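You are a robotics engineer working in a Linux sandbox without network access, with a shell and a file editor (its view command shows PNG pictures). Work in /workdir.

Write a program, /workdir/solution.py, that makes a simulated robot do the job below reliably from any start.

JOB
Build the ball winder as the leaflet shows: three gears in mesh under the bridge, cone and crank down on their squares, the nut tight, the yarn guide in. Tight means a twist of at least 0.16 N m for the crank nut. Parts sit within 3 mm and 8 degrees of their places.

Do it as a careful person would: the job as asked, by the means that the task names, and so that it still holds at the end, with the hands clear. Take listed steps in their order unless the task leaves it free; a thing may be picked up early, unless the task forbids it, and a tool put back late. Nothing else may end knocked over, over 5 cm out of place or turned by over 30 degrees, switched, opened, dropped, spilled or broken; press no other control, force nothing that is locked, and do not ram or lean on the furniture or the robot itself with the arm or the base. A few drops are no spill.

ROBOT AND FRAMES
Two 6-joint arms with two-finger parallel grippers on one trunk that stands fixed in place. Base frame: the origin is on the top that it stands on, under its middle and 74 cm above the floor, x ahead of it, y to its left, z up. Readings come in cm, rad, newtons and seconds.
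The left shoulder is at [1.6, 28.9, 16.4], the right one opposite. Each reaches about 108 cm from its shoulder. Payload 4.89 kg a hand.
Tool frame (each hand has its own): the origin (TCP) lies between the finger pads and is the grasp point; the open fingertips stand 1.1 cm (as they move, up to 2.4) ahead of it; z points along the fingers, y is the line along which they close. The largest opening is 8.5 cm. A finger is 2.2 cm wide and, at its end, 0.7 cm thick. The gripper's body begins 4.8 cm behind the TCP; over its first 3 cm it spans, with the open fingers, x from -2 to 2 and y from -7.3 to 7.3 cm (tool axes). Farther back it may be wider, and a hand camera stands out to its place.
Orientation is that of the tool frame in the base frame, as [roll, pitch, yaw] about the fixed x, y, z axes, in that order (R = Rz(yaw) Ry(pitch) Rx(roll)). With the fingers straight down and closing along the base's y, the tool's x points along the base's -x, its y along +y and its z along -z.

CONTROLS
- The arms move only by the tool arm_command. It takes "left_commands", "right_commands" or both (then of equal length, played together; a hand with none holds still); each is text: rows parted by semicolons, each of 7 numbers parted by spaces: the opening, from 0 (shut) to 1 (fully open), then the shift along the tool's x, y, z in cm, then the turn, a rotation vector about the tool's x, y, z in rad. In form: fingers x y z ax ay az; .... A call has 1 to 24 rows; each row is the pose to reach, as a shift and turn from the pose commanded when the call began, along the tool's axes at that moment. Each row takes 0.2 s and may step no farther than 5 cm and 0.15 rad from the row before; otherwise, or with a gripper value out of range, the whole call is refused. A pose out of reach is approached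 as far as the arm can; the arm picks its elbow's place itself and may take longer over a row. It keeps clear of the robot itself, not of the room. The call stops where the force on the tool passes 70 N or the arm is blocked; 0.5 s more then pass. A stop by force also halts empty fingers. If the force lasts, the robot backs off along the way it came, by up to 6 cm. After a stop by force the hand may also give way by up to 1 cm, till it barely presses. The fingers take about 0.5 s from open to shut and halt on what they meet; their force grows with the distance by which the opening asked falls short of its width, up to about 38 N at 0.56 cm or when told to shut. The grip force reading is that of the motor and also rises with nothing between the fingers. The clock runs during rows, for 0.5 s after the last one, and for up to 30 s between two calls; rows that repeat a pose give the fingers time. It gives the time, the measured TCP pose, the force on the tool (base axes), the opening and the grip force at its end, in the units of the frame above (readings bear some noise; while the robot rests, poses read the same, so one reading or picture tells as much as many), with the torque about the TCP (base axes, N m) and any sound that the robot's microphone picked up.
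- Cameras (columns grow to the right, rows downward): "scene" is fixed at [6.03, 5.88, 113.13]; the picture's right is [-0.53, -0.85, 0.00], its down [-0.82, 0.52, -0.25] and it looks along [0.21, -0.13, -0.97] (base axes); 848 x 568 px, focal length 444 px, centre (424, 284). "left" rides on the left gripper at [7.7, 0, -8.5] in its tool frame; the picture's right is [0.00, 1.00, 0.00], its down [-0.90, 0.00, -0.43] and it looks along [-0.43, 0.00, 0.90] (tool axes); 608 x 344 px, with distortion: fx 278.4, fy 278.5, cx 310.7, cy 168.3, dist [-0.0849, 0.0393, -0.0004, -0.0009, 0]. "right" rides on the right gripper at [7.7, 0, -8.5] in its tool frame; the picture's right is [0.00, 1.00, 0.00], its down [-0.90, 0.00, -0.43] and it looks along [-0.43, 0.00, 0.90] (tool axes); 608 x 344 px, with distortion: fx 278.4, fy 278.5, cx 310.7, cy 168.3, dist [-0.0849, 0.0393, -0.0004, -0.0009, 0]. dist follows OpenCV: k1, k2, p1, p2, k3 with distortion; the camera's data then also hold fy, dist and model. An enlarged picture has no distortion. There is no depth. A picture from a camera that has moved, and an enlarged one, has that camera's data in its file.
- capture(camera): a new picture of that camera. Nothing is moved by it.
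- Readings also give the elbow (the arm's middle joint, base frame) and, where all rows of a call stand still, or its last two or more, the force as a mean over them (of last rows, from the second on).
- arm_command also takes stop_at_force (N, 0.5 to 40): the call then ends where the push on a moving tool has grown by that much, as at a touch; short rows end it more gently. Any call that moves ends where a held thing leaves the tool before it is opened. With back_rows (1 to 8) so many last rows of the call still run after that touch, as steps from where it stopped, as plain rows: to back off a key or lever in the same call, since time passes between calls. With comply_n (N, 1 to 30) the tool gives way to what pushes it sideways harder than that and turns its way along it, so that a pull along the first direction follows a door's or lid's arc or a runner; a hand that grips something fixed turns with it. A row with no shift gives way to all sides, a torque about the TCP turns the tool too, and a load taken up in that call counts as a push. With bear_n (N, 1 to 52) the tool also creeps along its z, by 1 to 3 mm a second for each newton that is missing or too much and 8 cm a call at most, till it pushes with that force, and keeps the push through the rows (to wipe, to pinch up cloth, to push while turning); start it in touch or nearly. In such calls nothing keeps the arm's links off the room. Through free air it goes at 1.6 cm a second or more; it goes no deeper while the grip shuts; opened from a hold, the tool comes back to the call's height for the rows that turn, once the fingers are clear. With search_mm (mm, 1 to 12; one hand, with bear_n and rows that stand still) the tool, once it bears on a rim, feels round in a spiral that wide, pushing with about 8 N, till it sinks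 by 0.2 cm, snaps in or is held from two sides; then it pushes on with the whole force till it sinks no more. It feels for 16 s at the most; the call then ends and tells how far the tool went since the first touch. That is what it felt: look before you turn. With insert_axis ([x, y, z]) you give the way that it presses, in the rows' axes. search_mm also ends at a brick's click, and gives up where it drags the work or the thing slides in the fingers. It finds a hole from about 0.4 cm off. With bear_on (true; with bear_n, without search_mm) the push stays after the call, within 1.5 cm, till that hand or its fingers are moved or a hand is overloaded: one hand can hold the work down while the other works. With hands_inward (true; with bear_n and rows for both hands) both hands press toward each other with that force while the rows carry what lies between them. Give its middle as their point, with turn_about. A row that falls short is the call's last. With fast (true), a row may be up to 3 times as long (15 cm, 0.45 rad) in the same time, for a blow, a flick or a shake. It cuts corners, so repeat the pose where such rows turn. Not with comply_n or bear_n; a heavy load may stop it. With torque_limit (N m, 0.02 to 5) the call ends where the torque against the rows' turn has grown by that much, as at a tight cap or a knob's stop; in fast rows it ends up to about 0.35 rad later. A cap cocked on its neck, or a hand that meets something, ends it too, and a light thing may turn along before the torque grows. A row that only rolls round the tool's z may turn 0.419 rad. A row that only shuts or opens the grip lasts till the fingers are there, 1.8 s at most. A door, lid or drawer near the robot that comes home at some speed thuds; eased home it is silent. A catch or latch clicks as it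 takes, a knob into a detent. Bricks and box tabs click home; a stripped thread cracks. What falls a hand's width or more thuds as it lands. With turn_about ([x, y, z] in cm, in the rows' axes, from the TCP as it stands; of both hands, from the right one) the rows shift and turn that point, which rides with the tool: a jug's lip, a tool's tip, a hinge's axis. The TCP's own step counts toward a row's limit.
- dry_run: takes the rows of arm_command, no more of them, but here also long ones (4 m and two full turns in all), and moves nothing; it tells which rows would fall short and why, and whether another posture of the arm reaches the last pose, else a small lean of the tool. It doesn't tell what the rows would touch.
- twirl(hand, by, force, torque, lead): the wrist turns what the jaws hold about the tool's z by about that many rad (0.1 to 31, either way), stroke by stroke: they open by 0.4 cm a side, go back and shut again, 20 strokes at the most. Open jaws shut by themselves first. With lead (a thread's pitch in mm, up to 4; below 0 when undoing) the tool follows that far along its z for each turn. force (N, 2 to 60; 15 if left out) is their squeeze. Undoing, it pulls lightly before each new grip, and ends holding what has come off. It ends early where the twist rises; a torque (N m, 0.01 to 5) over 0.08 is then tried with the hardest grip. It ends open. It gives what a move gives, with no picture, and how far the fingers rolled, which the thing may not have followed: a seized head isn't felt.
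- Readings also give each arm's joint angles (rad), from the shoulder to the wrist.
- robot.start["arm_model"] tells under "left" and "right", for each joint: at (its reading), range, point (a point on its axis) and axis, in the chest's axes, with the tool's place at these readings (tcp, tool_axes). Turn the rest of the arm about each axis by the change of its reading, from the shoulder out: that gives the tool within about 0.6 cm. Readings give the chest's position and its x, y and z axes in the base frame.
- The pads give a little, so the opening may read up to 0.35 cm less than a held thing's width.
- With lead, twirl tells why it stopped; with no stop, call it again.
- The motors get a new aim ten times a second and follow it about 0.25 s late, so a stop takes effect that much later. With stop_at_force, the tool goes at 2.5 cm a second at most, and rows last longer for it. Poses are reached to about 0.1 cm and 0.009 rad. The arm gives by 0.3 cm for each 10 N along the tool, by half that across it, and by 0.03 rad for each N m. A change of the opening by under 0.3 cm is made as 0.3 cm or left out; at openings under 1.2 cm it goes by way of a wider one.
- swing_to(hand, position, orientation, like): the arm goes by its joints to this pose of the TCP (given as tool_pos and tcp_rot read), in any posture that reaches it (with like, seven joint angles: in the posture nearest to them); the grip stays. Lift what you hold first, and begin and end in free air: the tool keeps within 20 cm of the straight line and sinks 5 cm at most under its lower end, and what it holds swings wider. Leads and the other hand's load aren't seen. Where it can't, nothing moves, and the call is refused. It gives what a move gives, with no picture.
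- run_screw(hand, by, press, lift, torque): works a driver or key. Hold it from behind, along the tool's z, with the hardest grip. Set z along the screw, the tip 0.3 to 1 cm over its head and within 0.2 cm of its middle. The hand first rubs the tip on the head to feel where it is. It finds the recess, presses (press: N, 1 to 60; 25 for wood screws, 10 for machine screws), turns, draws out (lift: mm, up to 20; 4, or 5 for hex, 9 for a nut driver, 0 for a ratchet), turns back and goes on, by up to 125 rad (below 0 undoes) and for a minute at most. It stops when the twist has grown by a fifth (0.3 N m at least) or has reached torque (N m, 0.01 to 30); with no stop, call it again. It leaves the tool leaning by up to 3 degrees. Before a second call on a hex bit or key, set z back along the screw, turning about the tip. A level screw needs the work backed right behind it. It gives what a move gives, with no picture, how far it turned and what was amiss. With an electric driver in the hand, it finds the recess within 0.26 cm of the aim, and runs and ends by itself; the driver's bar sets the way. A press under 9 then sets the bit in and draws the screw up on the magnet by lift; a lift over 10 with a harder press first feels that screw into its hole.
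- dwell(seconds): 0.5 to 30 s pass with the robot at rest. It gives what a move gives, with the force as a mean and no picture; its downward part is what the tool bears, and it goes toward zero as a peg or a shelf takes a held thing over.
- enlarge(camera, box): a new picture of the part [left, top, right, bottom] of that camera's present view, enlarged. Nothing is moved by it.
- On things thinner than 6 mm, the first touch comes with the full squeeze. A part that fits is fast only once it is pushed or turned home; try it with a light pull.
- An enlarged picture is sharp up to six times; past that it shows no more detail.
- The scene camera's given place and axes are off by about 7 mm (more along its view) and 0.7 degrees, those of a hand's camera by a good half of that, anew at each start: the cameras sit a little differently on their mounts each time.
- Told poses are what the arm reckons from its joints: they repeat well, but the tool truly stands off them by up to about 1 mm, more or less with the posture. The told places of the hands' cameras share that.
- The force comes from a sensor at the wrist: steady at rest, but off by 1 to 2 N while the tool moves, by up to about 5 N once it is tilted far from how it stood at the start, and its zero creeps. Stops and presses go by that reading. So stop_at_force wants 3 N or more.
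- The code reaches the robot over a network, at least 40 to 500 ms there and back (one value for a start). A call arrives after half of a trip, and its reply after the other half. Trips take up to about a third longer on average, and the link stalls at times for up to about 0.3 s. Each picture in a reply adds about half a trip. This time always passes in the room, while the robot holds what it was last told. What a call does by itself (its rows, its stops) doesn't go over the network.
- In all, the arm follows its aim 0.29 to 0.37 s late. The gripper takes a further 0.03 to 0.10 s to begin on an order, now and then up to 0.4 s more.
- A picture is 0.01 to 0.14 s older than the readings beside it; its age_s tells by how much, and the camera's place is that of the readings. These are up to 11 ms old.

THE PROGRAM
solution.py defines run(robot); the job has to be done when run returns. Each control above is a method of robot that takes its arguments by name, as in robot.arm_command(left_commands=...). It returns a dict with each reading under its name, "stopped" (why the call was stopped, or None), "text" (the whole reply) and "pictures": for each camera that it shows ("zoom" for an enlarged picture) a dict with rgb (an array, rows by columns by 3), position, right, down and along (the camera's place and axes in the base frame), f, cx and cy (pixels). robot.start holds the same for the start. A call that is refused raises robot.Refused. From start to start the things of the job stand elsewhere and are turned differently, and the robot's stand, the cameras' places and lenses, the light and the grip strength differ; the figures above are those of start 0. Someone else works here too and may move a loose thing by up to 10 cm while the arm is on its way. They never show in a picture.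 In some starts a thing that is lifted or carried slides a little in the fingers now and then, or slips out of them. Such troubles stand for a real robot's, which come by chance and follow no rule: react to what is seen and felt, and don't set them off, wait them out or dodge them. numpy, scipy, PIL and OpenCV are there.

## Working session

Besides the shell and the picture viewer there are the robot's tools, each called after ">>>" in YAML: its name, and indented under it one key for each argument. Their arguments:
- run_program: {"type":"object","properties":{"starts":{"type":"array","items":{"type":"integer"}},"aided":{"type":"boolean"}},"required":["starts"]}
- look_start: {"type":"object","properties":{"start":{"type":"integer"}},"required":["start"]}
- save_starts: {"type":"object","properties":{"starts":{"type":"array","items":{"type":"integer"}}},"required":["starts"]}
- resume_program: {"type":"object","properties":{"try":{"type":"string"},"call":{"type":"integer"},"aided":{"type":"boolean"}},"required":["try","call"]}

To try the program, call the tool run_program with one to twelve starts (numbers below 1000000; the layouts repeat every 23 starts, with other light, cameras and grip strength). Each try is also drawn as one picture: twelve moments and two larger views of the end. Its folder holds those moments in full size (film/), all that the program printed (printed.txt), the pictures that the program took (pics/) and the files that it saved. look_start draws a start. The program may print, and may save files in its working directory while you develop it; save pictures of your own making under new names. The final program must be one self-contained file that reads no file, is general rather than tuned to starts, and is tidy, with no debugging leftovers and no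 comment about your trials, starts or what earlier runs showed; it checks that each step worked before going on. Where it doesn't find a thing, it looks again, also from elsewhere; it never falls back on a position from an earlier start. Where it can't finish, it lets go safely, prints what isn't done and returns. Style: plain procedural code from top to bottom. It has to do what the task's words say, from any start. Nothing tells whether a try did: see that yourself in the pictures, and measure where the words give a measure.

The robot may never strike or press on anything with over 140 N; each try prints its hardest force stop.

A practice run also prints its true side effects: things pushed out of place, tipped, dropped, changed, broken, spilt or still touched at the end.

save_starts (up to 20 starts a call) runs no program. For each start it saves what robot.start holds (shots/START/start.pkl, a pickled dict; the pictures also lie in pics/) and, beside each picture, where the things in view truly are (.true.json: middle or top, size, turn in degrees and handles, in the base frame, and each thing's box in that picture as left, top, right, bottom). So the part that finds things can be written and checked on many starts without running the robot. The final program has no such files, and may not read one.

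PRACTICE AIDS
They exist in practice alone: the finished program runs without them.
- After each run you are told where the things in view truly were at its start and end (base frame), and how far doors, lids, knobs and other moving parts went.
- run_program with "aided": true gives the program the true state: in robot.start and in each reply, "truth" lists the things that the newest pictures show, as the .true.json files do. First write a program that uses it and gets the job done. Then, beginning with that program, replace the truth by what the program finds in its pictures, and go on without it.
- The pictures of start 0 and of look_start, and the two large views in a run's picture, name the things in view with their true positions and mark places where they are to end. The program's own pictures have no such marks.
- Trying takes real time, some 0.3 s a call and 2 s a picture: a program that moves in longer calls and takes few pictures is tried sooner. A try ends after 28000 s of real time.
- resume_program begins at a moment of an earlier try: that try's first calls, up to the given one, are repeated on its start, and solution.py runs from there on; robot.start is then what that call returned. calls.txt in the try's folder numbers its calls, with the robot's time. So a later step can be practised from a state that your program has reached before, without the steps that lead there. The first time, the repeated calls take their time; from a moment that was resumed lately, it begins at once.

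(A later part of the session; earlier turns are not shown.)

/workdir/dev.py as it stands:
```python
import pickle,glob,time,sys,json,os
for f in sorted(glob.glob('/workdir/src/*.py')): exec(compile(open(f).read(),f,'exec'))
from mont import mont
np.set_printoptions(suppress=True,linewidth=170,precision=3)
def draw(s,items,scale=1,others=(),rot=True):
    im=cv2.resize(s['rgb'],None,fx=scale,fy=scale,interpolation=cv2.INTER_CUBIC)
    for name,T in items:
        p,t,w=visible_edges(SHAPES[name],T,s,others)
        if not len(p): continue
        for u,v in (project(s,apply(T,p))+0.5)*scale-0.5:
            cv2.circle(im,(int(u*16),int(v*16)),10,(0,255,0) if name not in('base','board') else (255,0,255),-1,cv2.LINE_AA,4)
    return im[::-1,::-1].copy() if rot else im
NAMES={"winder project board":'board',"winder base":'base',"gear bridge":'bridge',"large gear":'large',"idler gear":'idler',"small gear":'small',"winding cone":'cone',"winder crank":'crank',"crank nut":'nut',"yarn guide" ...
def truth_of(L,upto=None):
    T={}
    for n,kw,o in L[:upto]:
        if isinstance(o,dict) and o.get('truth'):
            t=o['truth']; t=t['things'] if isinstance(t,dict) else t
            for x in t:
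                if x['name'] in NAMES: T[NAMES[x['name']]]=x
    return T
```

```bash
cd /workdir && ls && wc -l src/*.py devtail.py dev.py && cat build.sh && cat src/a_geom.py src/b_parts.py
```

```text
base1.pkl
base_lib.py
build.sh
cal1.pkl
dev.py
devlib.py
devtail.py
e1.py
e2.py
e3.py
e4.py
e5.py
e6.py
mont.py
pics
runs
shots
solution.py
src
start0
t1.py
t10.py
t2.py
t3.py
t4.py
t5.py
t6.py
t7.py
t8.py
t9.py
tab.py
v
  163 src/a_geom.py
   83 src/b_parts.py
  149 src/c_fit.py
  105 src/d_arm.py
  127 src/e_room.py
  122 src/f_find.py
  157 src/g_look.py
  308 src/h_task.py
   85 devtail.py
   21 dev.py
 1320 total
#!/bin/bash
cd /workdir; cat src/*.py "$@" > solution.py; python3 -m pyflakes solution.py 2>/dev/null; python3 -c "compile(open('solution.py').read(),'s','exec')"
from functools import lru_cache

import cv2
import numpy as np
from scipy.optimize import least_squares
from scipy.spatial import ConvexHull
from scipy.spatial.transform import Rotation

# ---------------------------------------------------------------- poses (4 x 4, cm, degrees)

UP = np.array([0.0, 0.0, 1.0])


def unit(v):
    return np.asarray(v, float) / max(np.linalg.norm(v), 1e-12)


def pose(place=(0, 0, 0), axes=np.eye(3)):
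    T = np.eye(4)
    T[:3, :3], T[:3, 3] = axes, place
    return T


def shift(x=0.0, y=0.0, z=0.0):
    return pose((x, y, z))


def turn(axis, degrees):
    return pose(axes=cv2.Rodrigues(unit(axis) * np.radians(degrees))[0])


def spin(degrees):
    return turn(UP, degrees)


def inv(T):
    return pose(-T[:3, :3].T @ T[:3, 3], T[:3, :3].T)


def apply(T, points):
    return np.asarray(points, float) @ T[:3, :3].T + T[:3, 3]


def from_vector(v):
    return pose(v[:3], cv2.Rodrigues(np.array(v[3:6], float))[0])


def to_vector(T):
    return np.r_[T[:3, 3], Rotation.from_matrix(T[:3, :3]).as_rotvec()]


def angle_between(a, b):
    return np.degrees(np.arccos(np.clip(unit(a) @ unit(b), -1, 1)))


def tilt_of(T):
    return angle_between(T[:3, 2], UP)


def heading(T):
    return np.degrees(np.arctan2(T[1, 0] - T[0, 1], T[0, 0] + T[1, 1]))


def wrap(degrees, period=360.0):
    return (degrees + period / 2) % period - period / 2


def leaning_to(direction):
    """The shortest turn that brings the z axis into this direction."""
    axis = np.cross(UP, direction)
    return turn(axis if np.linalg.norm(axis) > 1e-9 else (1, 0, 0), angle_between(UP, direction))


# ---------------------------------------------------------------- shapes

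def ring(radius, z, x=0.0, y=0.0, n=36):
    a = np.arange(n) * 2 * np.pi / n
    return np.c_[x + radius * np.cos(a), y + radius * np.sin(a), np.full(n, z)]


def rect(half_x, half_y, z, x=0.0, y=0.0):
    return np.array([[x + a * half_x, y + b * half_y, z] for a, b in ((1, 1), (-1, 1), (-1, -1), (1, -1))])


def lathe(profile, x=0.0, y=0.0, n=36):
    return np.vstack([ring(radius, z, x, y, n) for radius, z in profile])


def block(half_x, half_y, low, high, x=0.0, y=0.0):
    return np.vstack([rect(half_x, half_y, low, x, y), rect(half_x, half_y, high, x, y)])


def rounded(half_x, half_y, low, high, r, x=0.0, y=0.0):
    corners = block(half_x - r, half_y - r, low + r, high - r, x, y)
    ways = np.array([unit(np.array(v) - 1.0) for v in np.ndindex(3, 3, 3) if v != (1, 1, 1)])
    return (corners[:, None] + r * ways).reshape(-1, 3)


def planes_of(points):
    return np.unique(ConvexHull(points).equations.round(6), axis=0)


def thinned(points, spacing):
    return points[np.unique(np.round(points / spacing), axis=0, return_index=True)[1]]


def make_shape(solids, smooth=(), rims=(), bulk=None, spacing=0.15):
    """A thing made of convex solids (smooth ones show no creases) and the rims of holes (points, normal, depth).

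    Points along its edges are matched to pictures; its bulk is a plainer outline that hides and hinders others."""
    edges = []
    for k, points in enumerate([*solids, *smooth]):
        hull = ConvexHull(points)
        face, side = np.nonzero(hull.neighbors > np.arange(len(hull.neighbors))[:, None])
        n1, n2 = hull.equations[face, :3], hull.equations[hull.neighbors[face, side], :3]
        a, b = (points[hull.simplices[face, (side + s) % 3]] for s in (1, 2))
        bend = (n1 * n2).sum(1)
        edges.append(np.c_[a, b, n1, n2, (bend < 0.9) & (k < len(solids)), 0 * bend][bend < 0.99999])
    for points, normal, depth in rims:
        edges.append(np.c_[points, np.roll(points, 1, 0), np.tile((*normal, *normal, 1, depth), (len(points), 1))])
    edges = np.vstack(edges)
    span = edges[:, 3:6] - edges[:, :3]
    length = np.linalg.norm(span, axis=1)
    count = np.maximum(1, np.round(length / spacing)).astype(int)
    own = np.repeat(np.arange(len(edges)), count)
    part = (np.concatenate([np.arange(c) for c in count]) + 0.5) / count[own]
    point, n1, n2 = edges[own, :3] + span[own] * part[:, None], edges[own, 6:9], edges[own, 9:12]
    corners = np.vstack([*solids, *smooth])
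    low, high, bulk = corners.min(0), corners.max(0), bulk or [*solids, *smooth]
    return dict(point=point, tangent=span[own] / length[own, None], n1=n1, n2=n2, sharp=edges[own, 12] > 0,
                level1=(point * n1).sum(1), level2=(point * n2).sum(1),
                weight=np.minimum(1.0, length[own] / count[own] / spacing),
                lifted=point + (0.012 + edges[own, 13:] / 2) * (n1 + n2),
                planes=[planes_of(p) for p in [*solids, *smooth]], corners=corners[ConvexHull(corners).vertices],
                lumps=bulk, bulk=[planes_of(p) for p in bulk], skin=thinned(point, 0.4),
                middle=(low + high) / 2, size=np.linalg.norm(high - low))


def move_planes(T, solids):
    return [planes @ inv(T) for planes in solids]


def stacked(solids):
    return np.vstack(solids).astype(np.float32), np.cumsum([0] + [len(p) for p in solids[:-1]])


def crosses(solids, starts, ends):
    """Which of the lines from starts to ends pass through one of the solids."""
    planes, first = stacked(solids)
    height = planes[:, :3] @ starts.T.astype(np.float32) + planes[:, 3:]
    rate = planes[:, :3] @ (ends - starts).T.astype(np.float32)
    t = -height / np.where(np.abs(rate) < 1e-9, np.float32(1e-9), rate)
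    enter = np.maximum.reduceat(np.where(rate <= -1e-9, t, 0), first)
    leave = np.minimum.reduceat(np.where(rate > -1e-9, t, 1), first)
    return (np.maximum(enter, 0) < np.minimum(leave, 1)).any(0)


def clearance(solids, points):
    """How far each point stays outside all of the solids (below 0: inside one)."""
    planes, first = stacked(solids)
    return np.maximum.reduceat(planes[:, :3] @ points.T.astype(np.float32) + planes[:, 3:], first).min(0)


# ---------------------------------------------------------------- the kit

BOARD_TOP = 0.9
AXLES = dict(large=6.22, idler=-0.16, small=-4.44)
TEETH = dict(large=24, idler=18, small=10)
DOWELS = (-7.62, 11.32)
SOCKET = -11.23
STAND = (-2.0, -31.0)


def board_shape():
    rests = [rounded(2.9, 0.5, 0.7, 1.7, 0.08, 3.5, y) for y in (-6.0, 6.0)]
    strips = [rounded(2.0, 0.5, 0.7, 1.7, 0.08, -11.5, y) for y in (-19.5, -24.2)]
    return make_shape([], [block(16, 41, 0, BOARD_TOP), rounded(1.3, 1.8, 0.7, 2.7, 0.08, *STAND), *rests, *strips],
                      spacing=0.4)


def base_shape():
    pins = [(y, 0.9, 2.4, 0.4, top) for y, top in zip(AXLES.values(), (8.5, 4.8, 7.0))]
    pins += [(y, 0.8, 5.0, 0.3, 5.9) for y in DOWELS]
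    solids, bulk = [], [block(4.79, 13.0, BOARD_TOP, 2.1), block(1.2, 1.2, 2.0, 3.97, 0, SOCKET)]
    for y, foot, shoulder, radius, top in pins:
        solids += [lathe([(foot, 2.05), (foot, shoulder)], 0, y),
                   lathe([(radius, shoulder - 0.03), (radius, top - 0.16), (radius - 0.12, top)], 0, y, 24)]
        bulk += [lathe([(foot, 2.05), (foot, shoulder)], 0, y, 12), lathe([(radius, 2.05), (radius, top)], 0, y, 8)]
    smooth = [rounded(4.79, 13.0, BOARD_TOP, 2.1, 0.1), rounded(1.2, 1.2, 1.5, 3.97, 0.1, 0, SOCKET)]
    return make_shape(solids, smooth, [(rect(0.5, 0.31, 3.97, 0, SOCKET), UP, 0)], bulk)


def gear_shape(teeth, hub, top):
    root, tip = 0.15 * teeth - 0.35, 0.15 * teeth + 0.27
    flank = [(root - 0.06, 0.24), (root + 0.25, 0.215), (tip, 0.07)]
    tooth = np.array([(x, s * y, z) for x, y in flank for s in (1, -1) for z in (0.16, 0.84)]
                     + [(x, s * 0.075, z) for x in (root - 0.06, tip - 0.03) for s in (1, -1) for z in (0, 1)])
    solids = [lathe([(root, 0), (root, 1)], n=48), lathe([(1.1, 0.95), (1.1, hub - 0.1), (1.0, hub)])]
    solids += [apply(spin(360 * k / teeth), tooth) for k in range(teeth)]
    bulk = [lathe([(tip, 0), (tip, 1)], n=20), lathe([(1.1, 0), (1.1, hub)], n=12)]
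    if top > hub:
        solids.append(np.vstack([block(0.7, 0.7, hub - 0.05, top - 0.155), rect(0.58, 0.58, top)]))
        bulk.append(solids[-1])
    return make_shape(solids, [], [(ring(0.42, top, n=24), UP, 0)], bulk, 0.12)


def bridge_shape():
    holes = [(-9.47, 0.34), (9.47, 0.34), (-6.28, 1.18), (4.36, 1.18)]
    rims = [(ring(r + more, z, 0, y), UP, 0.9 - z) for y, r in holes for more, z in ((0.12, 0.9), (0, 0.76))]
    return make_shape([], [rounded(1.89, 10.66, 0, 0.9, 0.1)], rims, spacing=0.2)


def crank_shape():
    knob = lathe([(0.33, 1.18), (0.81, 2.2), (0.81, 4.2), (0.62, 4.4)], 5.04, 0, 24)
    rims = [(rect(0.78, 0.78, 1.2), UP, 0), (rect(0.82, 0.82, 0), -UP, 0)]
    return make_shape([], [rounded(3.7, 1.3, 0, 1.2, 0.1, 2.35), knob], rims)


def nut_shape():
    knurl = lathe([(1.28, 0.5), (1.4, 0.62), (1.4, 1.78), (1.28, 1.9)], n=32)
    rims = [(ring(0.5, 1.9, n=16), UP, 0), (ring(0.5, 0, n=16), -UP, 0)]
    return make_shape([], [knurl, lathe([(0.9, 0), (0.9, 0.52)], n=24)], rims, spacing=0.1)


def cone_shape():
    outline = [[(4.0, 0), (4.0, 0.5)], [(2.14, 0.48), (1.75, 7.6), (1.41, 8.0)]]
    rims = [(ring(2.16, 0.5), UP, 0), (ring(1.76, 7.6), UP, 0)]
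    rims += [(rect(0.83, 0.83, 0), -UP, 0), (rect(0.72, 0.72, 0.15), -UP, 0.15)]
    return make_shape([lathe(p, n=48) for p in outline], [], rims, [lathe(p, n=16) for p in outline], 0.2)


def guide_shape():
    wire = ring(0.19, 0, 0.9, 0, 8)[:, [0, 2, 1]]
    bead = np.vstack([wire, apply(spin(30), wire)])
    eye = [apply(shift(0, 0, 9.35) @ turn((1, 0, 0), 90) @ spin(30 * k), bead) for k in range(12)]
    post = [rounded(0.69, 0.6, 1.43, 8.37, 0.08), np.vstack([rect(0.4, 0.18, 0), block(0.49, 0.28, 0.1, 1.45)])]
    return make_shape([], post + eye, bulk=post + [np.vstack(eye)])


SHAPES = dict(board=board_shape(), base=base_shape(), large=gear_shape(24, 3.6, 4.8), idler=gear_shape(18, 2.4, 2.4),
              small=gear_shape(10, 3.6, 4.8), bridge=bridge_shape(), crank=crank_shape(), nut=nut_shape(),
              cone=cone_shape(), guide=guide_shape())
SQUARE = make_shape([np.vstack([block(0.7, 0.7, 3.6, 4.645), rect(0.58, 0.58, 4.8)])], spacing=0.1)
STEPS = ("large", "idler", "small", "bridge", "crank", "nut", "cone", "guide")
```

```bash
cd /workdir && cat src/c_fit.py src/d_arm.py
```

```text
# ---------------------------------------------------------------- fitting shapes to pictures

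def project(shot, points):
    q = apply(inv(shot["pose"]), points)
    return q[..., :2] / np.maximum(q[..., 2:], 0.5) * shot["f"] + (shot["cx"], shot["cy"])


def rays(shot, pixels):
    pixels = np.atleast_2d(pixels)
    way = np.c_[(pixels - (shot["cx"], shot["cy"])) / shot["f"], np.ones(len(pixels))] @ shot["pose"][:3, :3].T
    return way / np.linalg.norm(way, axis=1, keepdims=True)


def on_level(shot, pixels, z):
    way, eye = rays(shot, pixels), shot["pose"][:3, 3]
    return eye + way * ((z - eye[2]) / np.minimum(way[:, 2], -1e-3))[:, None]


def in_picture(shot, uv, border=3):
    height, width = shot["rgb"].shape[:2]
    return ((uv > border) & (uv < (width - 1 - border, height - 1 - border))).all(-1)


def sample(image, uv):
    uv = uv.astype(np.float32)
    return cv2.remap(image, uv[..., 0], uv[..., 1], cv2.INTER_LINEAR, borderMode=cv2.BORDER_REPLICATE)


def visible_edges(shape, T, shot, others=(), most=700):
    """Edge points of the shape that this picture can show: place, tangent and weight, in the shape's frame."""
    eye = apply(inv(T), shot["pose"][:3, 3])
    f1, f2 = shape["n1"] @ eye > shape["level1"], shape["n2"] @ eye > shape["level2"]
    keep = np.nonzero((f1 != f2) | (f1 & shape["sharp"]))[0]
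    keep = keep[in_picture(shot, project(shot, apply(T, shape["point"][keep])))]
    stride = 1 + len(keep) // (2 * most)
    keep = keep[::stride]
    if len(keep):
        hiding = shape["planes"] + move_planes(inv(T), [*others, *shot["hiding"]])
        keep = keep[~crosses(hiding, shape["lifted"][keep], eye[None])]
    return shape["point"][keep], shape["tangent"][keep], shape["weight"][keep] * stride


def edge_profiles(shot, points, tangents, reach):
    """The change of colour across each edge point, for steps of one pixel out to the reach."""
    uv = project(shot, points)
    along = project(shot, points + 0.01 * tangents) - uv
    along /= np.linalg.norm(along, axis=1, keepdims=True) + 1e-12
    across = np.c_[-along[:, 1], along[:, 0]]
    line = uv[:, None] + np.arange(-reach - 2, reach + 3)[:, None] * across[:, None]
    colour = sum(sample(shot["lab"], line + s * along[:, None]) for s in (-1.5, 0, 1.5)) / 3
    return np.linalg.norm(colour[:, 2:] - colour[:, :-2], axis=2) / 2, across


def match_edges(shot, points, tangents, reach):
    """For each edge point: the way across it, the offset of the picture's edge in pixels, and how clear that is."""
    slope, across = edge_profiles(shot, points, tangents, reach)
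    inner, steps = slope[:, 1:-1], np.arange(-reach, reach + 1)
    peak = (inner >= slope[:, :-2]) & (inner > slope[:, 2:])
    merit = peak * inner / (inner + 4.0) * np.exp(-1.5 * (steps / reach) ** 2)
    k, n = merit.argmax(1), np.arange(len(points))
    a, b, c = slope[n, k], slope[n, k + 1], slope[n, k + 2]
    offset = steps[k] + 0.5 * (a - c) / np.minimum(a - 2 * b + c, -1e-6)
    return across, np.clip(offset, -reach, reach), peak[n, k] * b ** 2 / (b ** 2 + 6.0)


def edge_equations(shot, T, edges, reach, centre):
    """Weighted equations for a small move of the shape (a shift, and a turn about centre), in pixels."""
    points, tangents = apply(T, edges[0]), edges[1] @ T[:3, :3].T
    across, offset, clear = match_edges(shot, points, tangents, reach)
    q = apply(inv(shot["pose"]), points)
    way = np.c_[across, -(across * q[:, :2]).sum(1) / q[:, 2]] * (shot["f"] / q[:, 2:]) @ shot["pose"][:3, :3].T
    weight = np.sqrt(edges[2] * clear / (1 + (offset / (0.35 * reach)) ** 2))
    return np.c_[way, np.cross(points - centre, way)] * weight[:, None], offset * weight


def edge_support(shape, T, shots, others=()):
    """The share of the shape's visible edges that the pictures bear out, from 0 to 1."""
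    found, total = 0.0, 1e-9
    for shot in shots:
        points, tangents, weight = visible_edges(shape, T, shot, others)
        if len(points):
            _, offset, clear = match_edges(shot, apply(T, points), tangents @ T[:3, :3].T, 4)
            found += (weight * clear * np.exp(-(offset / 1.5) ** 2)).sum()
            total += weight.sum()
    return found / total


def moved(T, step, centre):
    return pose(centre) @ from_vector(step) @ pose(-centre) @ T


def fit_edges(shape, T, shots, slack=(0.2, 0.1, 0.05), stiff=(0, 0, 0, 0, 0, 0), others=()):
    """Move the shape until its edges lie on those of the pictures; stiff holds back single ways of moving."""
    gone, stiff = np.zeros(6), np.array(stiff, float)
    for reach_cm in slack:
        edges = [visible_edges(shape, T, shot, others) for shot in shots]
        for _ in range(3):
            centre = apply(T, shape["middle"])
            A, b = [np.diag(stiff), np.diag([8.0] * 3 + [15.0] * 3)], [-stiff * gone, np.zeros(6)]
            for shot, seen in zip(shots, edges):
                if len(seen[0]):
                    reach = max(3, int(reach_cm * shot["f"] / np.linalg.norm(centre - shot["pose"][:3, 3]) + 0.5))
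                    rows, offsets = edge_equations(shot, T, seen, reach, centre)
                    A.append(rows)
                    b.append(offsets)
            step = np.linalg.lstsq(np.vstack(A), np.concatenate(b), rcond=None)[0]
            T, gone = moved(T, step, centre), gone + step
    return T


def edge_fields(shot, scale):
    """For eight directions, how much each pixel of the shrunk picture looks like an edge across that direction."""
    lab = cv2.resize(shot["lab"], None, fx=scale, fy=scale, interpolation=cv2.INTER_AREA)
    gx, gy = cv2.Sobel(lab, -1, 1, 0) / 8, cv2.Sobel(lab, -1, 0, 1) / 8
    total = (gx ** 2 + gy ** 2).sum(2) + 1e-6
    ways = np.arange(8) * np.pi / 8
    fields = [total / (total + 8) * (((gx * np.cos(a) + gy * np.sin(a)) ** 2).sum(2) / total) ** 3 for a in ways]
    return np.array([np.pad(cv2.GaussianBlur(f.astype(np.float32), (0, 0), 0.6), 1) for f in fields])


def best_matches(shape, guesses, shots, radius, step, others=(), ways=np.eye(3)[:2]):
    """Slide each guess along two ways and rate how its edges meet those of the pictures: (rating, pose), best first."""
    line = np.arange(-round(radius / step), round(radius / step) + 1) * step
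    grid = np.array([(a, b) for a in line for b in line if np.hypot(a, b) <= radius + step / 2]) @ ways
    middle = apply(guesses[0], shape["middle"])
    scales = [min(1.0, 1.3 * np.linalg.norm(middle - s["pose"][:3, 3]) / s["f"] / step) for s in shots]
    fields = [edge_fields(shot, scale) for shot, scale in zip(shots, scales)]
    found = []
    for T in guesses:
        rating, total = np.zeros(len(grid)), 0.0
        for shot, scale, field in zip(shots, scales, fields):
            points, tangents, weight = visible_edges(shape, T, shot, others, 110)
            if len(points):
                points = apply(T, points)
                along = project(shot, points + 0.01 * tangents @ T[:3, :3].T) - project(shot, points)
                way = np.round(np.arctan2(along[:, 0], -along[:, 1]) * 8 / np.pi).astype(int) % 8
                x, y, z = (apply(inv(shot["pose"]), points).T[:, None] + (grid @ shot["pose"][:3, :3]).T[..., None])
                zoom = scale * shot["f"] / np.maximum(z, 0.5)
                u = np.clip(x * zoom + (shot["cx"] + 0.5) * scale + 1, 0, field.shape[2] - 1).astype(int)
                v = np.clip(y * zoom + (shot["cy"] + 0.5) * scale + 1, 0, field.shape[1] - 1).astype(int)
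                rating += field[way, v, u] @ weight
                total += weight.sum()
        k = rating.argmax()
        found.append((rating[k] / (total + 2 * shape["size"]), pose(grid[k]) @ T))
    return sorted(found, key=lambda match: -match[0])


# ---------------------------------------------------------------- the arms

HANDS = ("left", "right")
SIDE = dict(left=1.0, right=-1.0)
WIDEST = 8.5
CAMERA = pose((7.7, 0, -8.5), np.array([[0, -0.9028, -0.43], [1, 0, 0], [0, -0.43, 0.9028]]))


def down(yaw=0.0, lean=0.0):
    """Fingers down. At yaw 0 the camera is on the robot's side; a lean swings the fingers toward the camera."""
    return spin(yaw) @ turn((0, 1, 0), 180 + lean)


def tool_pose(cell, hand):
    now = cell["now"]
    return pose(now[hand + "_tool_pos"], Rotation.from_euler("xyz", now[hand + "_tcp_rot"]).as_matrix())


def read_arm(start, hand):
    model, chest = start["arm_model"][hand], np.array(start["chest position"])
    real = [k for k, (low, high) in enumerate(model["range"]) if high > low]
    axes = Rotation.from_matrix(np.array(model["tool_axes"]).T).as_matrix()
    return dict(real=real, at=np.array(model["at"])[real], range=np.array(model["range"])[real],
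                point=np.array(model["point"])[real] + chest, axis=np.array([unit(model["axis"][k]) for k in real]),
                tool=pose(model["tcp"] + chest, axes))


def forward(arm, angles):
    """The tool's pose at these joint angles, and a point on each joint's axis and its direction."""
    R, t, points, axes = np.eye(3), np.zeros(3), [], []
    for point, axis, change in zip(arm["point"], arm["axis"], angles - arm["at"]):
        points.append(R @ point + t)
        axes.append(R @ axis)
        R = R @ cv2.Rodrigues(axis * change)[0]
        t = points[-1] - R @ point
    return pose(t, R) @ arm["tool"], np.array(points), np.array(axes)


def joints_for(arm, goal, seed=None):
    """Joint angles that put the tool at the goal, in the arm's usual posture; None where there are none."""
    angles = np.array(arm["at"] if seed is None else seed)
    for _ in range(30):
        T, points, axes = forward(arm, angles)
        wrist = apply(T, (0, 0, -24.0))
        error = np.r_[(apply(goal, (0, 0, -24.0)) - wrist) / 30, np.cross(T[:3, 2], goal[:3, 2])]
        if np.abs(error).max() < 1e-4:
            roll = np.radians(heading(inv(T) @ goal)) * np.sign(axes[5] @ T[:3, 2])
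            angles[5] = wrap(angles[5] + roll, 2 * np.pi)
            inside = (angles > arm["range"][:, 0] + 0.06) & (angles < arm["range"][:, 1] - 0.06)
            return angles if inside.all() and angles[4] > 0.3 else None
        across = axes[:5] - np.outer(axes[:5] @ T[:3, 2], T[:3, 2])
        rates = np.c_[np.cross(axes[:5], wrist - points[:5]) / 30, across]
        step = np.linalg.solve(rates @ rates.T + 1e-4 * np.eye(5), rates @ error)
        angles[:5] += step * min(1.0, 0.35 / np.abs(step).max())
    return None


def between(a, b, part):
    return a @ from_vector(to_vector(inv(a) @ b) * part)


def in_steps(start, goals, length=4.6, angle=0.135):
    """The poses along straight lines through the goals, no farther apart than this."""
    steps = []
    for goal in goals:
        v = to_vector(inv(start) @ goal)
        n = int(max(1, np.ceil(np.linalg.norm(v[:3]) / length), np.ceil(np.linalg.norm(v[3:]) / angle)))
        steps += [start @ from_vector(v * k / n) for k in range(1, n + 1)]
        start = goal
    return steps


def as_rows(start, poses, width):
    return ";".join(" ".join("%.4f" % v for v in (width / WIDEST, *to_vector(inv(start) @ T))) for T in poses)


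def take_reply(cell, hand, reply, aimed=None):
    """Keep the readings. The commanded pose is followed as long as the measured one stays with it."""
    cell["now"], cell["moved"] = reply, True
    at = tool_pose(cell, hand)
    off = np.ones(6) if aimed is None or reply["stopped"] else np.abs(to_vector(inv(aimed) @ at))
    cell["aim"][hand] = between(aimed, at, 0.2) if off[:3].max() < 0.2 and off[3:].max() < 0.02 else at
    return reply


def move(cell, hand, goals, width=None, length=4.6, **options):
    """Move the tool along straight lines through the goals. Tells whether it went all the way."""
    if width is not None:
        cell["width"][hand] = min(width, WIDEST)
    steps = in_steps(cell["aim"][hand], goals, length)
    while steps:
        start = cell["aim"][hand]
        rows = np.array([to_vector(inv(start) @ T) for T in [start, *steps[:24]]])
        change = np.diff(rows, axis=0)
        fits = (np.linalg.norm(change[:, :3], axis=1) < 4.99) & (np.linalg.norm(change[:, 3:], axis=1) < 0.149)
        count = int(np.cumprod(fits).sum())
        if count == 0:
            return False
        commands = {hand + "_commands": as_rows(start, steps[:count], cell["width"][hand])}
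        if take_reply(cell, hand, cell["robot"].arm_command(**commands, **options), steps[count - 1])["stopped"]:
            return False
        steps = steps[count:]
    return np.linalg.norm(tool_pose(cell, hand)[:3, 3] - goals[-1][:3, 3]) < 0.5
```

```bash
cd /workdir && cat src/e_room.py src/f_find.py
```

```text
# ---------------------------------------------------------------- room to move in

def tips_ahead(width):
    """How far the fingertips stand ahead of the TCP at this opening."""
    return np.sqrt(5.75 ** 2 - (width / 2 - 0.55) ** 2) - 3.3


@lru_cache(maxsize=None)
def hand_shape(width):
    tip, gap = tips_ahead(width), width / 2
    finger = [(1.1, gap, gap + 0.7, tip), (1.1, gap, gap + 1.35, tip - 0.7), (1.1, gap, gap + 1.35, tip - 3.8)]
    links = [(1.4, gap, gap + 1.5, tip - 3.4), (2.0, gap, gap + 2.9, tip - 4.5), (2.0, 1.0, max(6.3, gap + 3), -7.0),
             (2.0, 1.0, max(6.3, gap + 3), -9.0)]
    solids = [np.vstack([rect(x, (outer - inner) / 2, z, 0, side * (outer + inner) / 2) for x, inner, outer, z in part])
              for part in (finger, links) for side in (1, -1)]
    solids += [block(2.0, 3.8, -8.0, -4.8), lathe([(3.9, -7.8), (4.5, -15.0), (4.5, -19.0)], n=12),
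               block(1.3, 1.8, -12.8, -8.2, -5.0), block(3.0, 1.0, -14.0, -11.5, 6.0),
               block(1.9, 2.2, -12.5, -7.6, 8.6)]
    return make_shape(solids, spacing=0.8)


def furniture(cell):
    """The table, the feet of the arms, the camera's mast, and the ground behind the board where the leaflet leans."""
    solids = [block(200, 200, -10, 0), lathe([(5.2, -1), (5.2, 90)], n=12), block(4.5, 3.2, 6, 12, 4.5)]
    solids += [lathe([(7.8, -1), (7.8, 3), (6.6, 9), (6.6, 23)], *cell["arm"][hand]["point"][0][:2], 16) for hand in HANDS]
    if "board" in cell["at"]:
        solids.append(apply(cell["at"]["board"], np.vstack([rect(11, 27, -1, 28.2), rect(7, 27, 27.5, 32.2)])))
    return [planes_of(points) for points in solids]


def gap_between(shape, T, other, U):
    """About the distance between two things (below 0: they overlap); 3 stands for any wider one."""
    gap = 3.0
    for a, b, relative in ((shape, other, inv(U) @ T), (other, shape, inv(T) @ U)):
        points = apply(relative, a["skin"])
        points = points[((points > b["corners"].min(0) - 3) & (points < b["corners"].max(0) + 3)).all(1)]
        if len(points):
            gap = min(gap, clearance(b["bulk"], points).min())
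    return gap


def room_around(cell, shape, T, skip=()):
    gaps = [gap_between(shape, T, SHAPES[name], U) for name, U in cell["at"].items() if name not in skip]
    return min([clearance(cell["furniture"], apply(T, shape["skin"])).min(), *gaps])


def room_for_hand(cell, hand, T, width, skip=()):
    """The free room around the hand at this pose, around its wrist and around what it holds."""
    name, grip = cell["held"].get(hand, (None, None))
    room = room_around(cell, hand_shape(round(width, 1)), T, (name, *skip))
    room = min(room, clearance(cell["furniture"], apply(T, [(0, 0, -24)]))[0] - 6)
    return min(room, room_around(cell, SHAPES[name], T @ grip, (name, *skip))) if name else room


def sight_blocks(cell, shots, name):
    """The other things that may stand between the cameras and this one."""
    return [planes for other, U in cell["at"].items() if other not in (name, "board")
            and any(in_picture(s, project(s, apply(U, SHAPES[other]["skin"]))).any() for s in shots)
            for planes in move_planes(U, SHAPES[other]["bulk"])] + cell["furniture"][1:]


def resting(cell, name, spot, R):
    """The pose of a thing that is turned like R and lies on the board or the table with its middle over the spot."""
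    shape, R = SHAPES[name], R[:3, :3]
    T = pose(np.r_[spot[:2], 0] - R @ shape["middle"], R)
    if name in ("board", "base"):
        return pose((*T[:2, 3], 0), R)
    corners = apply(T, shape["corners"])
    over = np.abs(apply(inv(cell["at"]["board"]), corners)[:, :2]) < (16, 41) if "board" in cell["at"] else [[True]]
    return shift(0, 0, (BOARD_TOP * np.all(over, 1) - corners[:, 2]).max()) @ T


def joints_now(cell, hand):
    return np.array(cell["now"][hand + "_joint angles"])[cell["arm"][hand]["real"]]


def in_reach(cell, hand, path):
    """Asks the robot whether the arm can follow this path without meeting itself."""
    rows = [path[k] for k in np.unique(np.linspace(0, len(path) - 1, 24).round().astype(int))]
    commands = {hand + "_commands": as_rows(cell["aim"][hand], rows, cell["width"][hand])}
    try:
        return "short" not in cell["robot"].dry_run(**commands)["text"]
    except cell["robot"].Refused:
        return False


def route(cell, hand, goal, width, then=()):
    """The lowest free way to the goal: up, over by the joints, and down. None where there is none."""
    arm, start = cell["arm"][hand], cell["aim"][hand]
    needed = min(1.5, *(room_for_hand(cell, hand, T, width) - 0.15 for T in (start, goal)))
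    for height in (0, 10, 13, 16, 19, 23, 28, 34):
        if 0 < height <= min(start[2, 3], goal[2, 3]):
            continue
        a, b = (shift(0, 0, max(0, height - T[2, 3])) @ T for T in (start, goal))
        first, last = joints_for(arm, a), joints_for(arm, b)
        if first is None or last is None:
            continue
        count = int(np.abs(last - first).max() / 0.01) + 1
        over = [a]
        for k in range(1, count):
            T = forward(arm, first + (last - first) * k / count)[0]
            step = to_vector(inv(over[-1]) @ T)
            if np.linalg.norm(step[:3]) > 3.8 or np.linalg.norm(step[3:]) > 0.11:
                over.append(T)
        path = [T for T in (a, *over[1:], b, goal) if np.abs(T - start).max() > 1e-6] or [goal]
        path = [T for T, following in zip(path, [*path[1:], start * 0]) if np.abs(T - following).max() > 1e-6]
        if all(room_for_hand(cell, hand, T, width) >= needed for T in in_steps(start, path, 1.5, 0.1)):
            if in_reach(cell, hand, in_steps(start, [*path, *then])):
                return path
    return None


def travel(cell, hand, goal, width=None, then=()):
    """Send the other hand aside and take this one to the goal. Tells whether it got there."""
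    other = HANDS[hand == "left"]
    if SIDE[other] * cell["aim"][other][1, 3] < 24 and other not in cell["held"]:
        park(cell, other)
    wide = cell["now"][hand + "_width"] if hand in cell["held"] else max(cell["width"][hand], width or 0)
    path = route(cell, hand, goal, wide, then)
    return path is not None and move(cell, hand, path, width)


def park(cell, hand):
    path = route(cell, hand, shift(40, SIDE[hand] * 36, 32) @ down(), cell["width"][hand])
    return path is not None and move(cell, hand, path)


# ---------------------------------------------------------------- finding things

# For each thing: the way in Lab in which its colour stands out, by about how much, and its breadth in cm.
LOOKS = dict(base=((-0.5, -1, -0.4), 20, 9), large=((-0.2, 1, 0), 35, 7), idler=((0, 0, 1), 25, 5),
             small=((-0.2, 0, -1), 40, 3.5), bridge=((0.2, 0.6, 0.8), 10, 5), cone=((1, -0.1, -0.8), 12, 8),
             crank=((-1, 0.5, -0.1), 22, 3.5), nut=((-1, -0.2, -0.4), 28, 2.8), guide=((-0.1, 0.6, 0.8), 10, 2.8))
# After how many degrees about its own axis a thing looks alike, and the step in which to try that turn.
REPEATS = dict(base=(360, 4), large=(15, 5), idler=(20, 5), small=(36, 9), bridge=(360, 4), cone=(1, 1),
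               crank=(360, 10), nut=(1, 1), guide=(180, 15))
FLAT = (0, 0, 1e5, 1e6, 1e6, 0)
GRID = np.stack(np.broadcast_arrays(*np.meshgrid(np.arange(2, 66, 0.4), np.arange(-62, 62, 0.4)), 2.0), -1)
POSTURES = dict(upright=(0,), leaning=(12, 24, 36), fallen=(50, 65, 80, 90, 105, 125, 150, 180))


def new_shot(cell, picture, hand=None):
    axes = Rotation.from_matrix(np.array([picture[k] for k in ("right", "down", "along")]).T).as_matrix()
    told, tools = pose(picture["position"], axes), {h: tool_pose(cell, h) for h in HANDS}
    lab = cv2.cvtColor(picture["rgb"].astype(np.float32) / 255, cv2.COLOR_RGB2Lab)
    hiding = [planes for h in HANDS for planes in
              move_planes(tools[h], hand_shape(round(cell["now"][h + "_width"], 1))["bulk"][:5 if h == hand else 9])]
    return dict(rgb=picture["rgb"], f=picture["f"], cx=picture["cx"], cy=picture["cy"], hiding=hiding, told=told,
                lab=cv2.GaussianBlur(lab, (0, 0), 0.8), pose=told @ cell["mount"].get(hand, np.eye(4)), hand=hand,
                tools=tools)


def orientations(name, posture):
    period, step = REPEATS[name]
    if posture == "fallen":
        step = max(step, period / 12)
    leans = [turn((np.cos(a), np.sin(a), 0), lean) for lean in POSTURES[posture]
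             for a in np.linspace(0, 2 * np.pi, 1 + int(24 * np.sin(np.radians(lean)) + 0.5), endpoint=False)]
    return [lean @ spin(yaw) for lean in leans for yaw in np.arange(0, period, step)]


def guesses_at(cell, name, spot, posture):
    guesses = [resting(cell, name, spot, R) for R in orientations(name, posture)]
    raised = dict(bridge=0.8, guide=0.4).get(name, 0) if posture == "upright" else 0
    return [shift(0, 0, raised) @ T for T in guesses]


def in_shadow(solids, shot):
    """Which places of the search grid the picture shows with one of the solids before them or just behind."""
    eye, hidden = shot["pose"][:3, 3], np.zeros(GRID.shape[:2], bool)
    floor = eye + (GRID - eye) * eye[2] / (eye[2] - GRID[0, 0, 2])
    for row in range(0, len(GRID), 10):
        ends = floor[row:row + 10].reshape(-1, 3)
        hidden[row:row + 10] = crosses([p - (0, 0, 0, 0.3) for p in solids], ends, eye[None]).reshape(-1, GRID.shape[1])
    return hidden


def coloured_spots(cell, name, shot):
    """Places where the picture has a patch of about this thing's colour and breadth, the clearest first."""
    way, usual, breadth = LOOKS[name]
    uv = project(shot, GRID)
    if "free" not in shot:
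        shot["free"] = in_picture(shot, uv) & ~in_shadow(shot["hiding"] + cell["furniture"][1:], shot)
    known = sum(silhouette(SHAPES[other], T, shot) for other, T in cell["at"].items() if other not in (name, "board"))
    free = shot["free"] & (sample(cv2.dilate(np.uint8(known + 0 * shot["rgb"][..., 0]), np.ones((5, 5))), uv) == 0)
    if not free.any():
        return []
    value = sample(shot["lab"], uv) @ unit(way).astype(np.float32)
    value = np.where(free, value - np.median(value[free]), 0) + 128
    around = cv2.medianBlur(np.clip(value, 0, 255).astype(np.uint8), int(breadth * 4) * 2 + 1)
    contrast = cv2.GaussianBlur((value - around) * free, (0, 0), breadth * 0.55) / usual
    peak = free & (contrast > 0.25) & (contrast == cv2.dilate(contrast, np.ones((int(breadth * 4) + 1,) * 2)))
    return GRID[peak][np.argsort(-contrast[peak])[:7 if breadth < 5 else 2]]


def silhouette(shape, T, shot):
    mask = np.zeros(shot["rgb"].shape[:2], np.uint8)
    for lump in shape["lumps"]:
        outline = cv2.convexHull(np.round(project(shot, apply(T, lump)) * 8).astype(np.int32))
        cv2.fillConvexPoly(mask, outline, 1, shift=3)
    return mask


def standing_out(name, T, shot):
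    """How well the colours inside and around the thing's outline bear it out, from 0 to 1."""
    way, usual, _ = LOOKS[name]
    mask = silhouette(SHAPES[name], T, shot)
    band = 0.3 * shot["f"] / np.linalg.norm(T[:3, 3] - shot["pose"][:3, 3])
    away = cv2.distanceTransform(1 - mask, cv2.DIST_L2, 3)
    inside, outside = shot["lab"][mask > 0], shot["lab"][(away > band) & (away < 3 * band)]
    if len(inside) < 30 or len(outside) < 30:
        return 0.0
    step = np.median(inside, 0) - np.median(outside, 0)
    cut = (np.median(outside, 0) + step / 2) @ unit(way)
    sorted_right = (inside @ unit(way) > cut).mean() + (outside @ unit(way) < cut).mean() - 1
    return max(0.0, sorted_right) * np.clip(step @ unit(way) / usual, 0, 1) * max(0.0, unit(step) @ unit(way)) ** 2


def sightings(cell, name, shots):
    """Where the wide pictures may show this thing: (merit, pose), the likeliest first."""
    shape, seen = SHAPES[name], []
    for shot in shots:
        others = sight_blocks(cell, [shot], name)
        for spot in coloured_spots(cell, name, shot):
            radius = dict(base=9.0, bridge=8.0, cone=4.0, crank=3.5, guide=3.5).get(name, 2.0)
            guesses = guesses_at(cell, name, spot, "upright")
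            rating, T = best_matches(shape, guesses, [shot], radius, max(0.25, radius / 14), others)[0]
            seen.append((rating * standing_out(name, T, shot), T))
    places = []
    for merit, T in sorted(seen, key=lambda sighting: -sighting[0]):
        same = [place for place in places
                if np.linalg.norm((apply(place[1], shape["middle"]) - apply(T, shape["middle"]))[:2]) < 3]
        if same:
            same[0][0] += 0.2 * merit
        else:
            places.append([merit, T])
    return sorted(places, key=lambda place: -place[0])


def find_board(cell, shots):
    """The board is the big sheet under the winder's base."""
    shape, best = SHAPES["board"], []
    for shot in shots:
        guesses = [pose(cell["at"]["base"][:3, 3]) @ spin(yaw) @ shift(8) for yaw in range(-12, 13, 2)]
        best.append(best_matches(shape, guesses, [shot], 12, 0.5, cell["furniture"][1:])[0][1])
    fits = [fit_edges(shape, T, shots, (0.8, 0.4), FLAT, cell["furniture"][1:]) for T in best]
    return max(fits, key=lambda T: edge_support(shape, T, shots, cell["furniture"][1:]))
```

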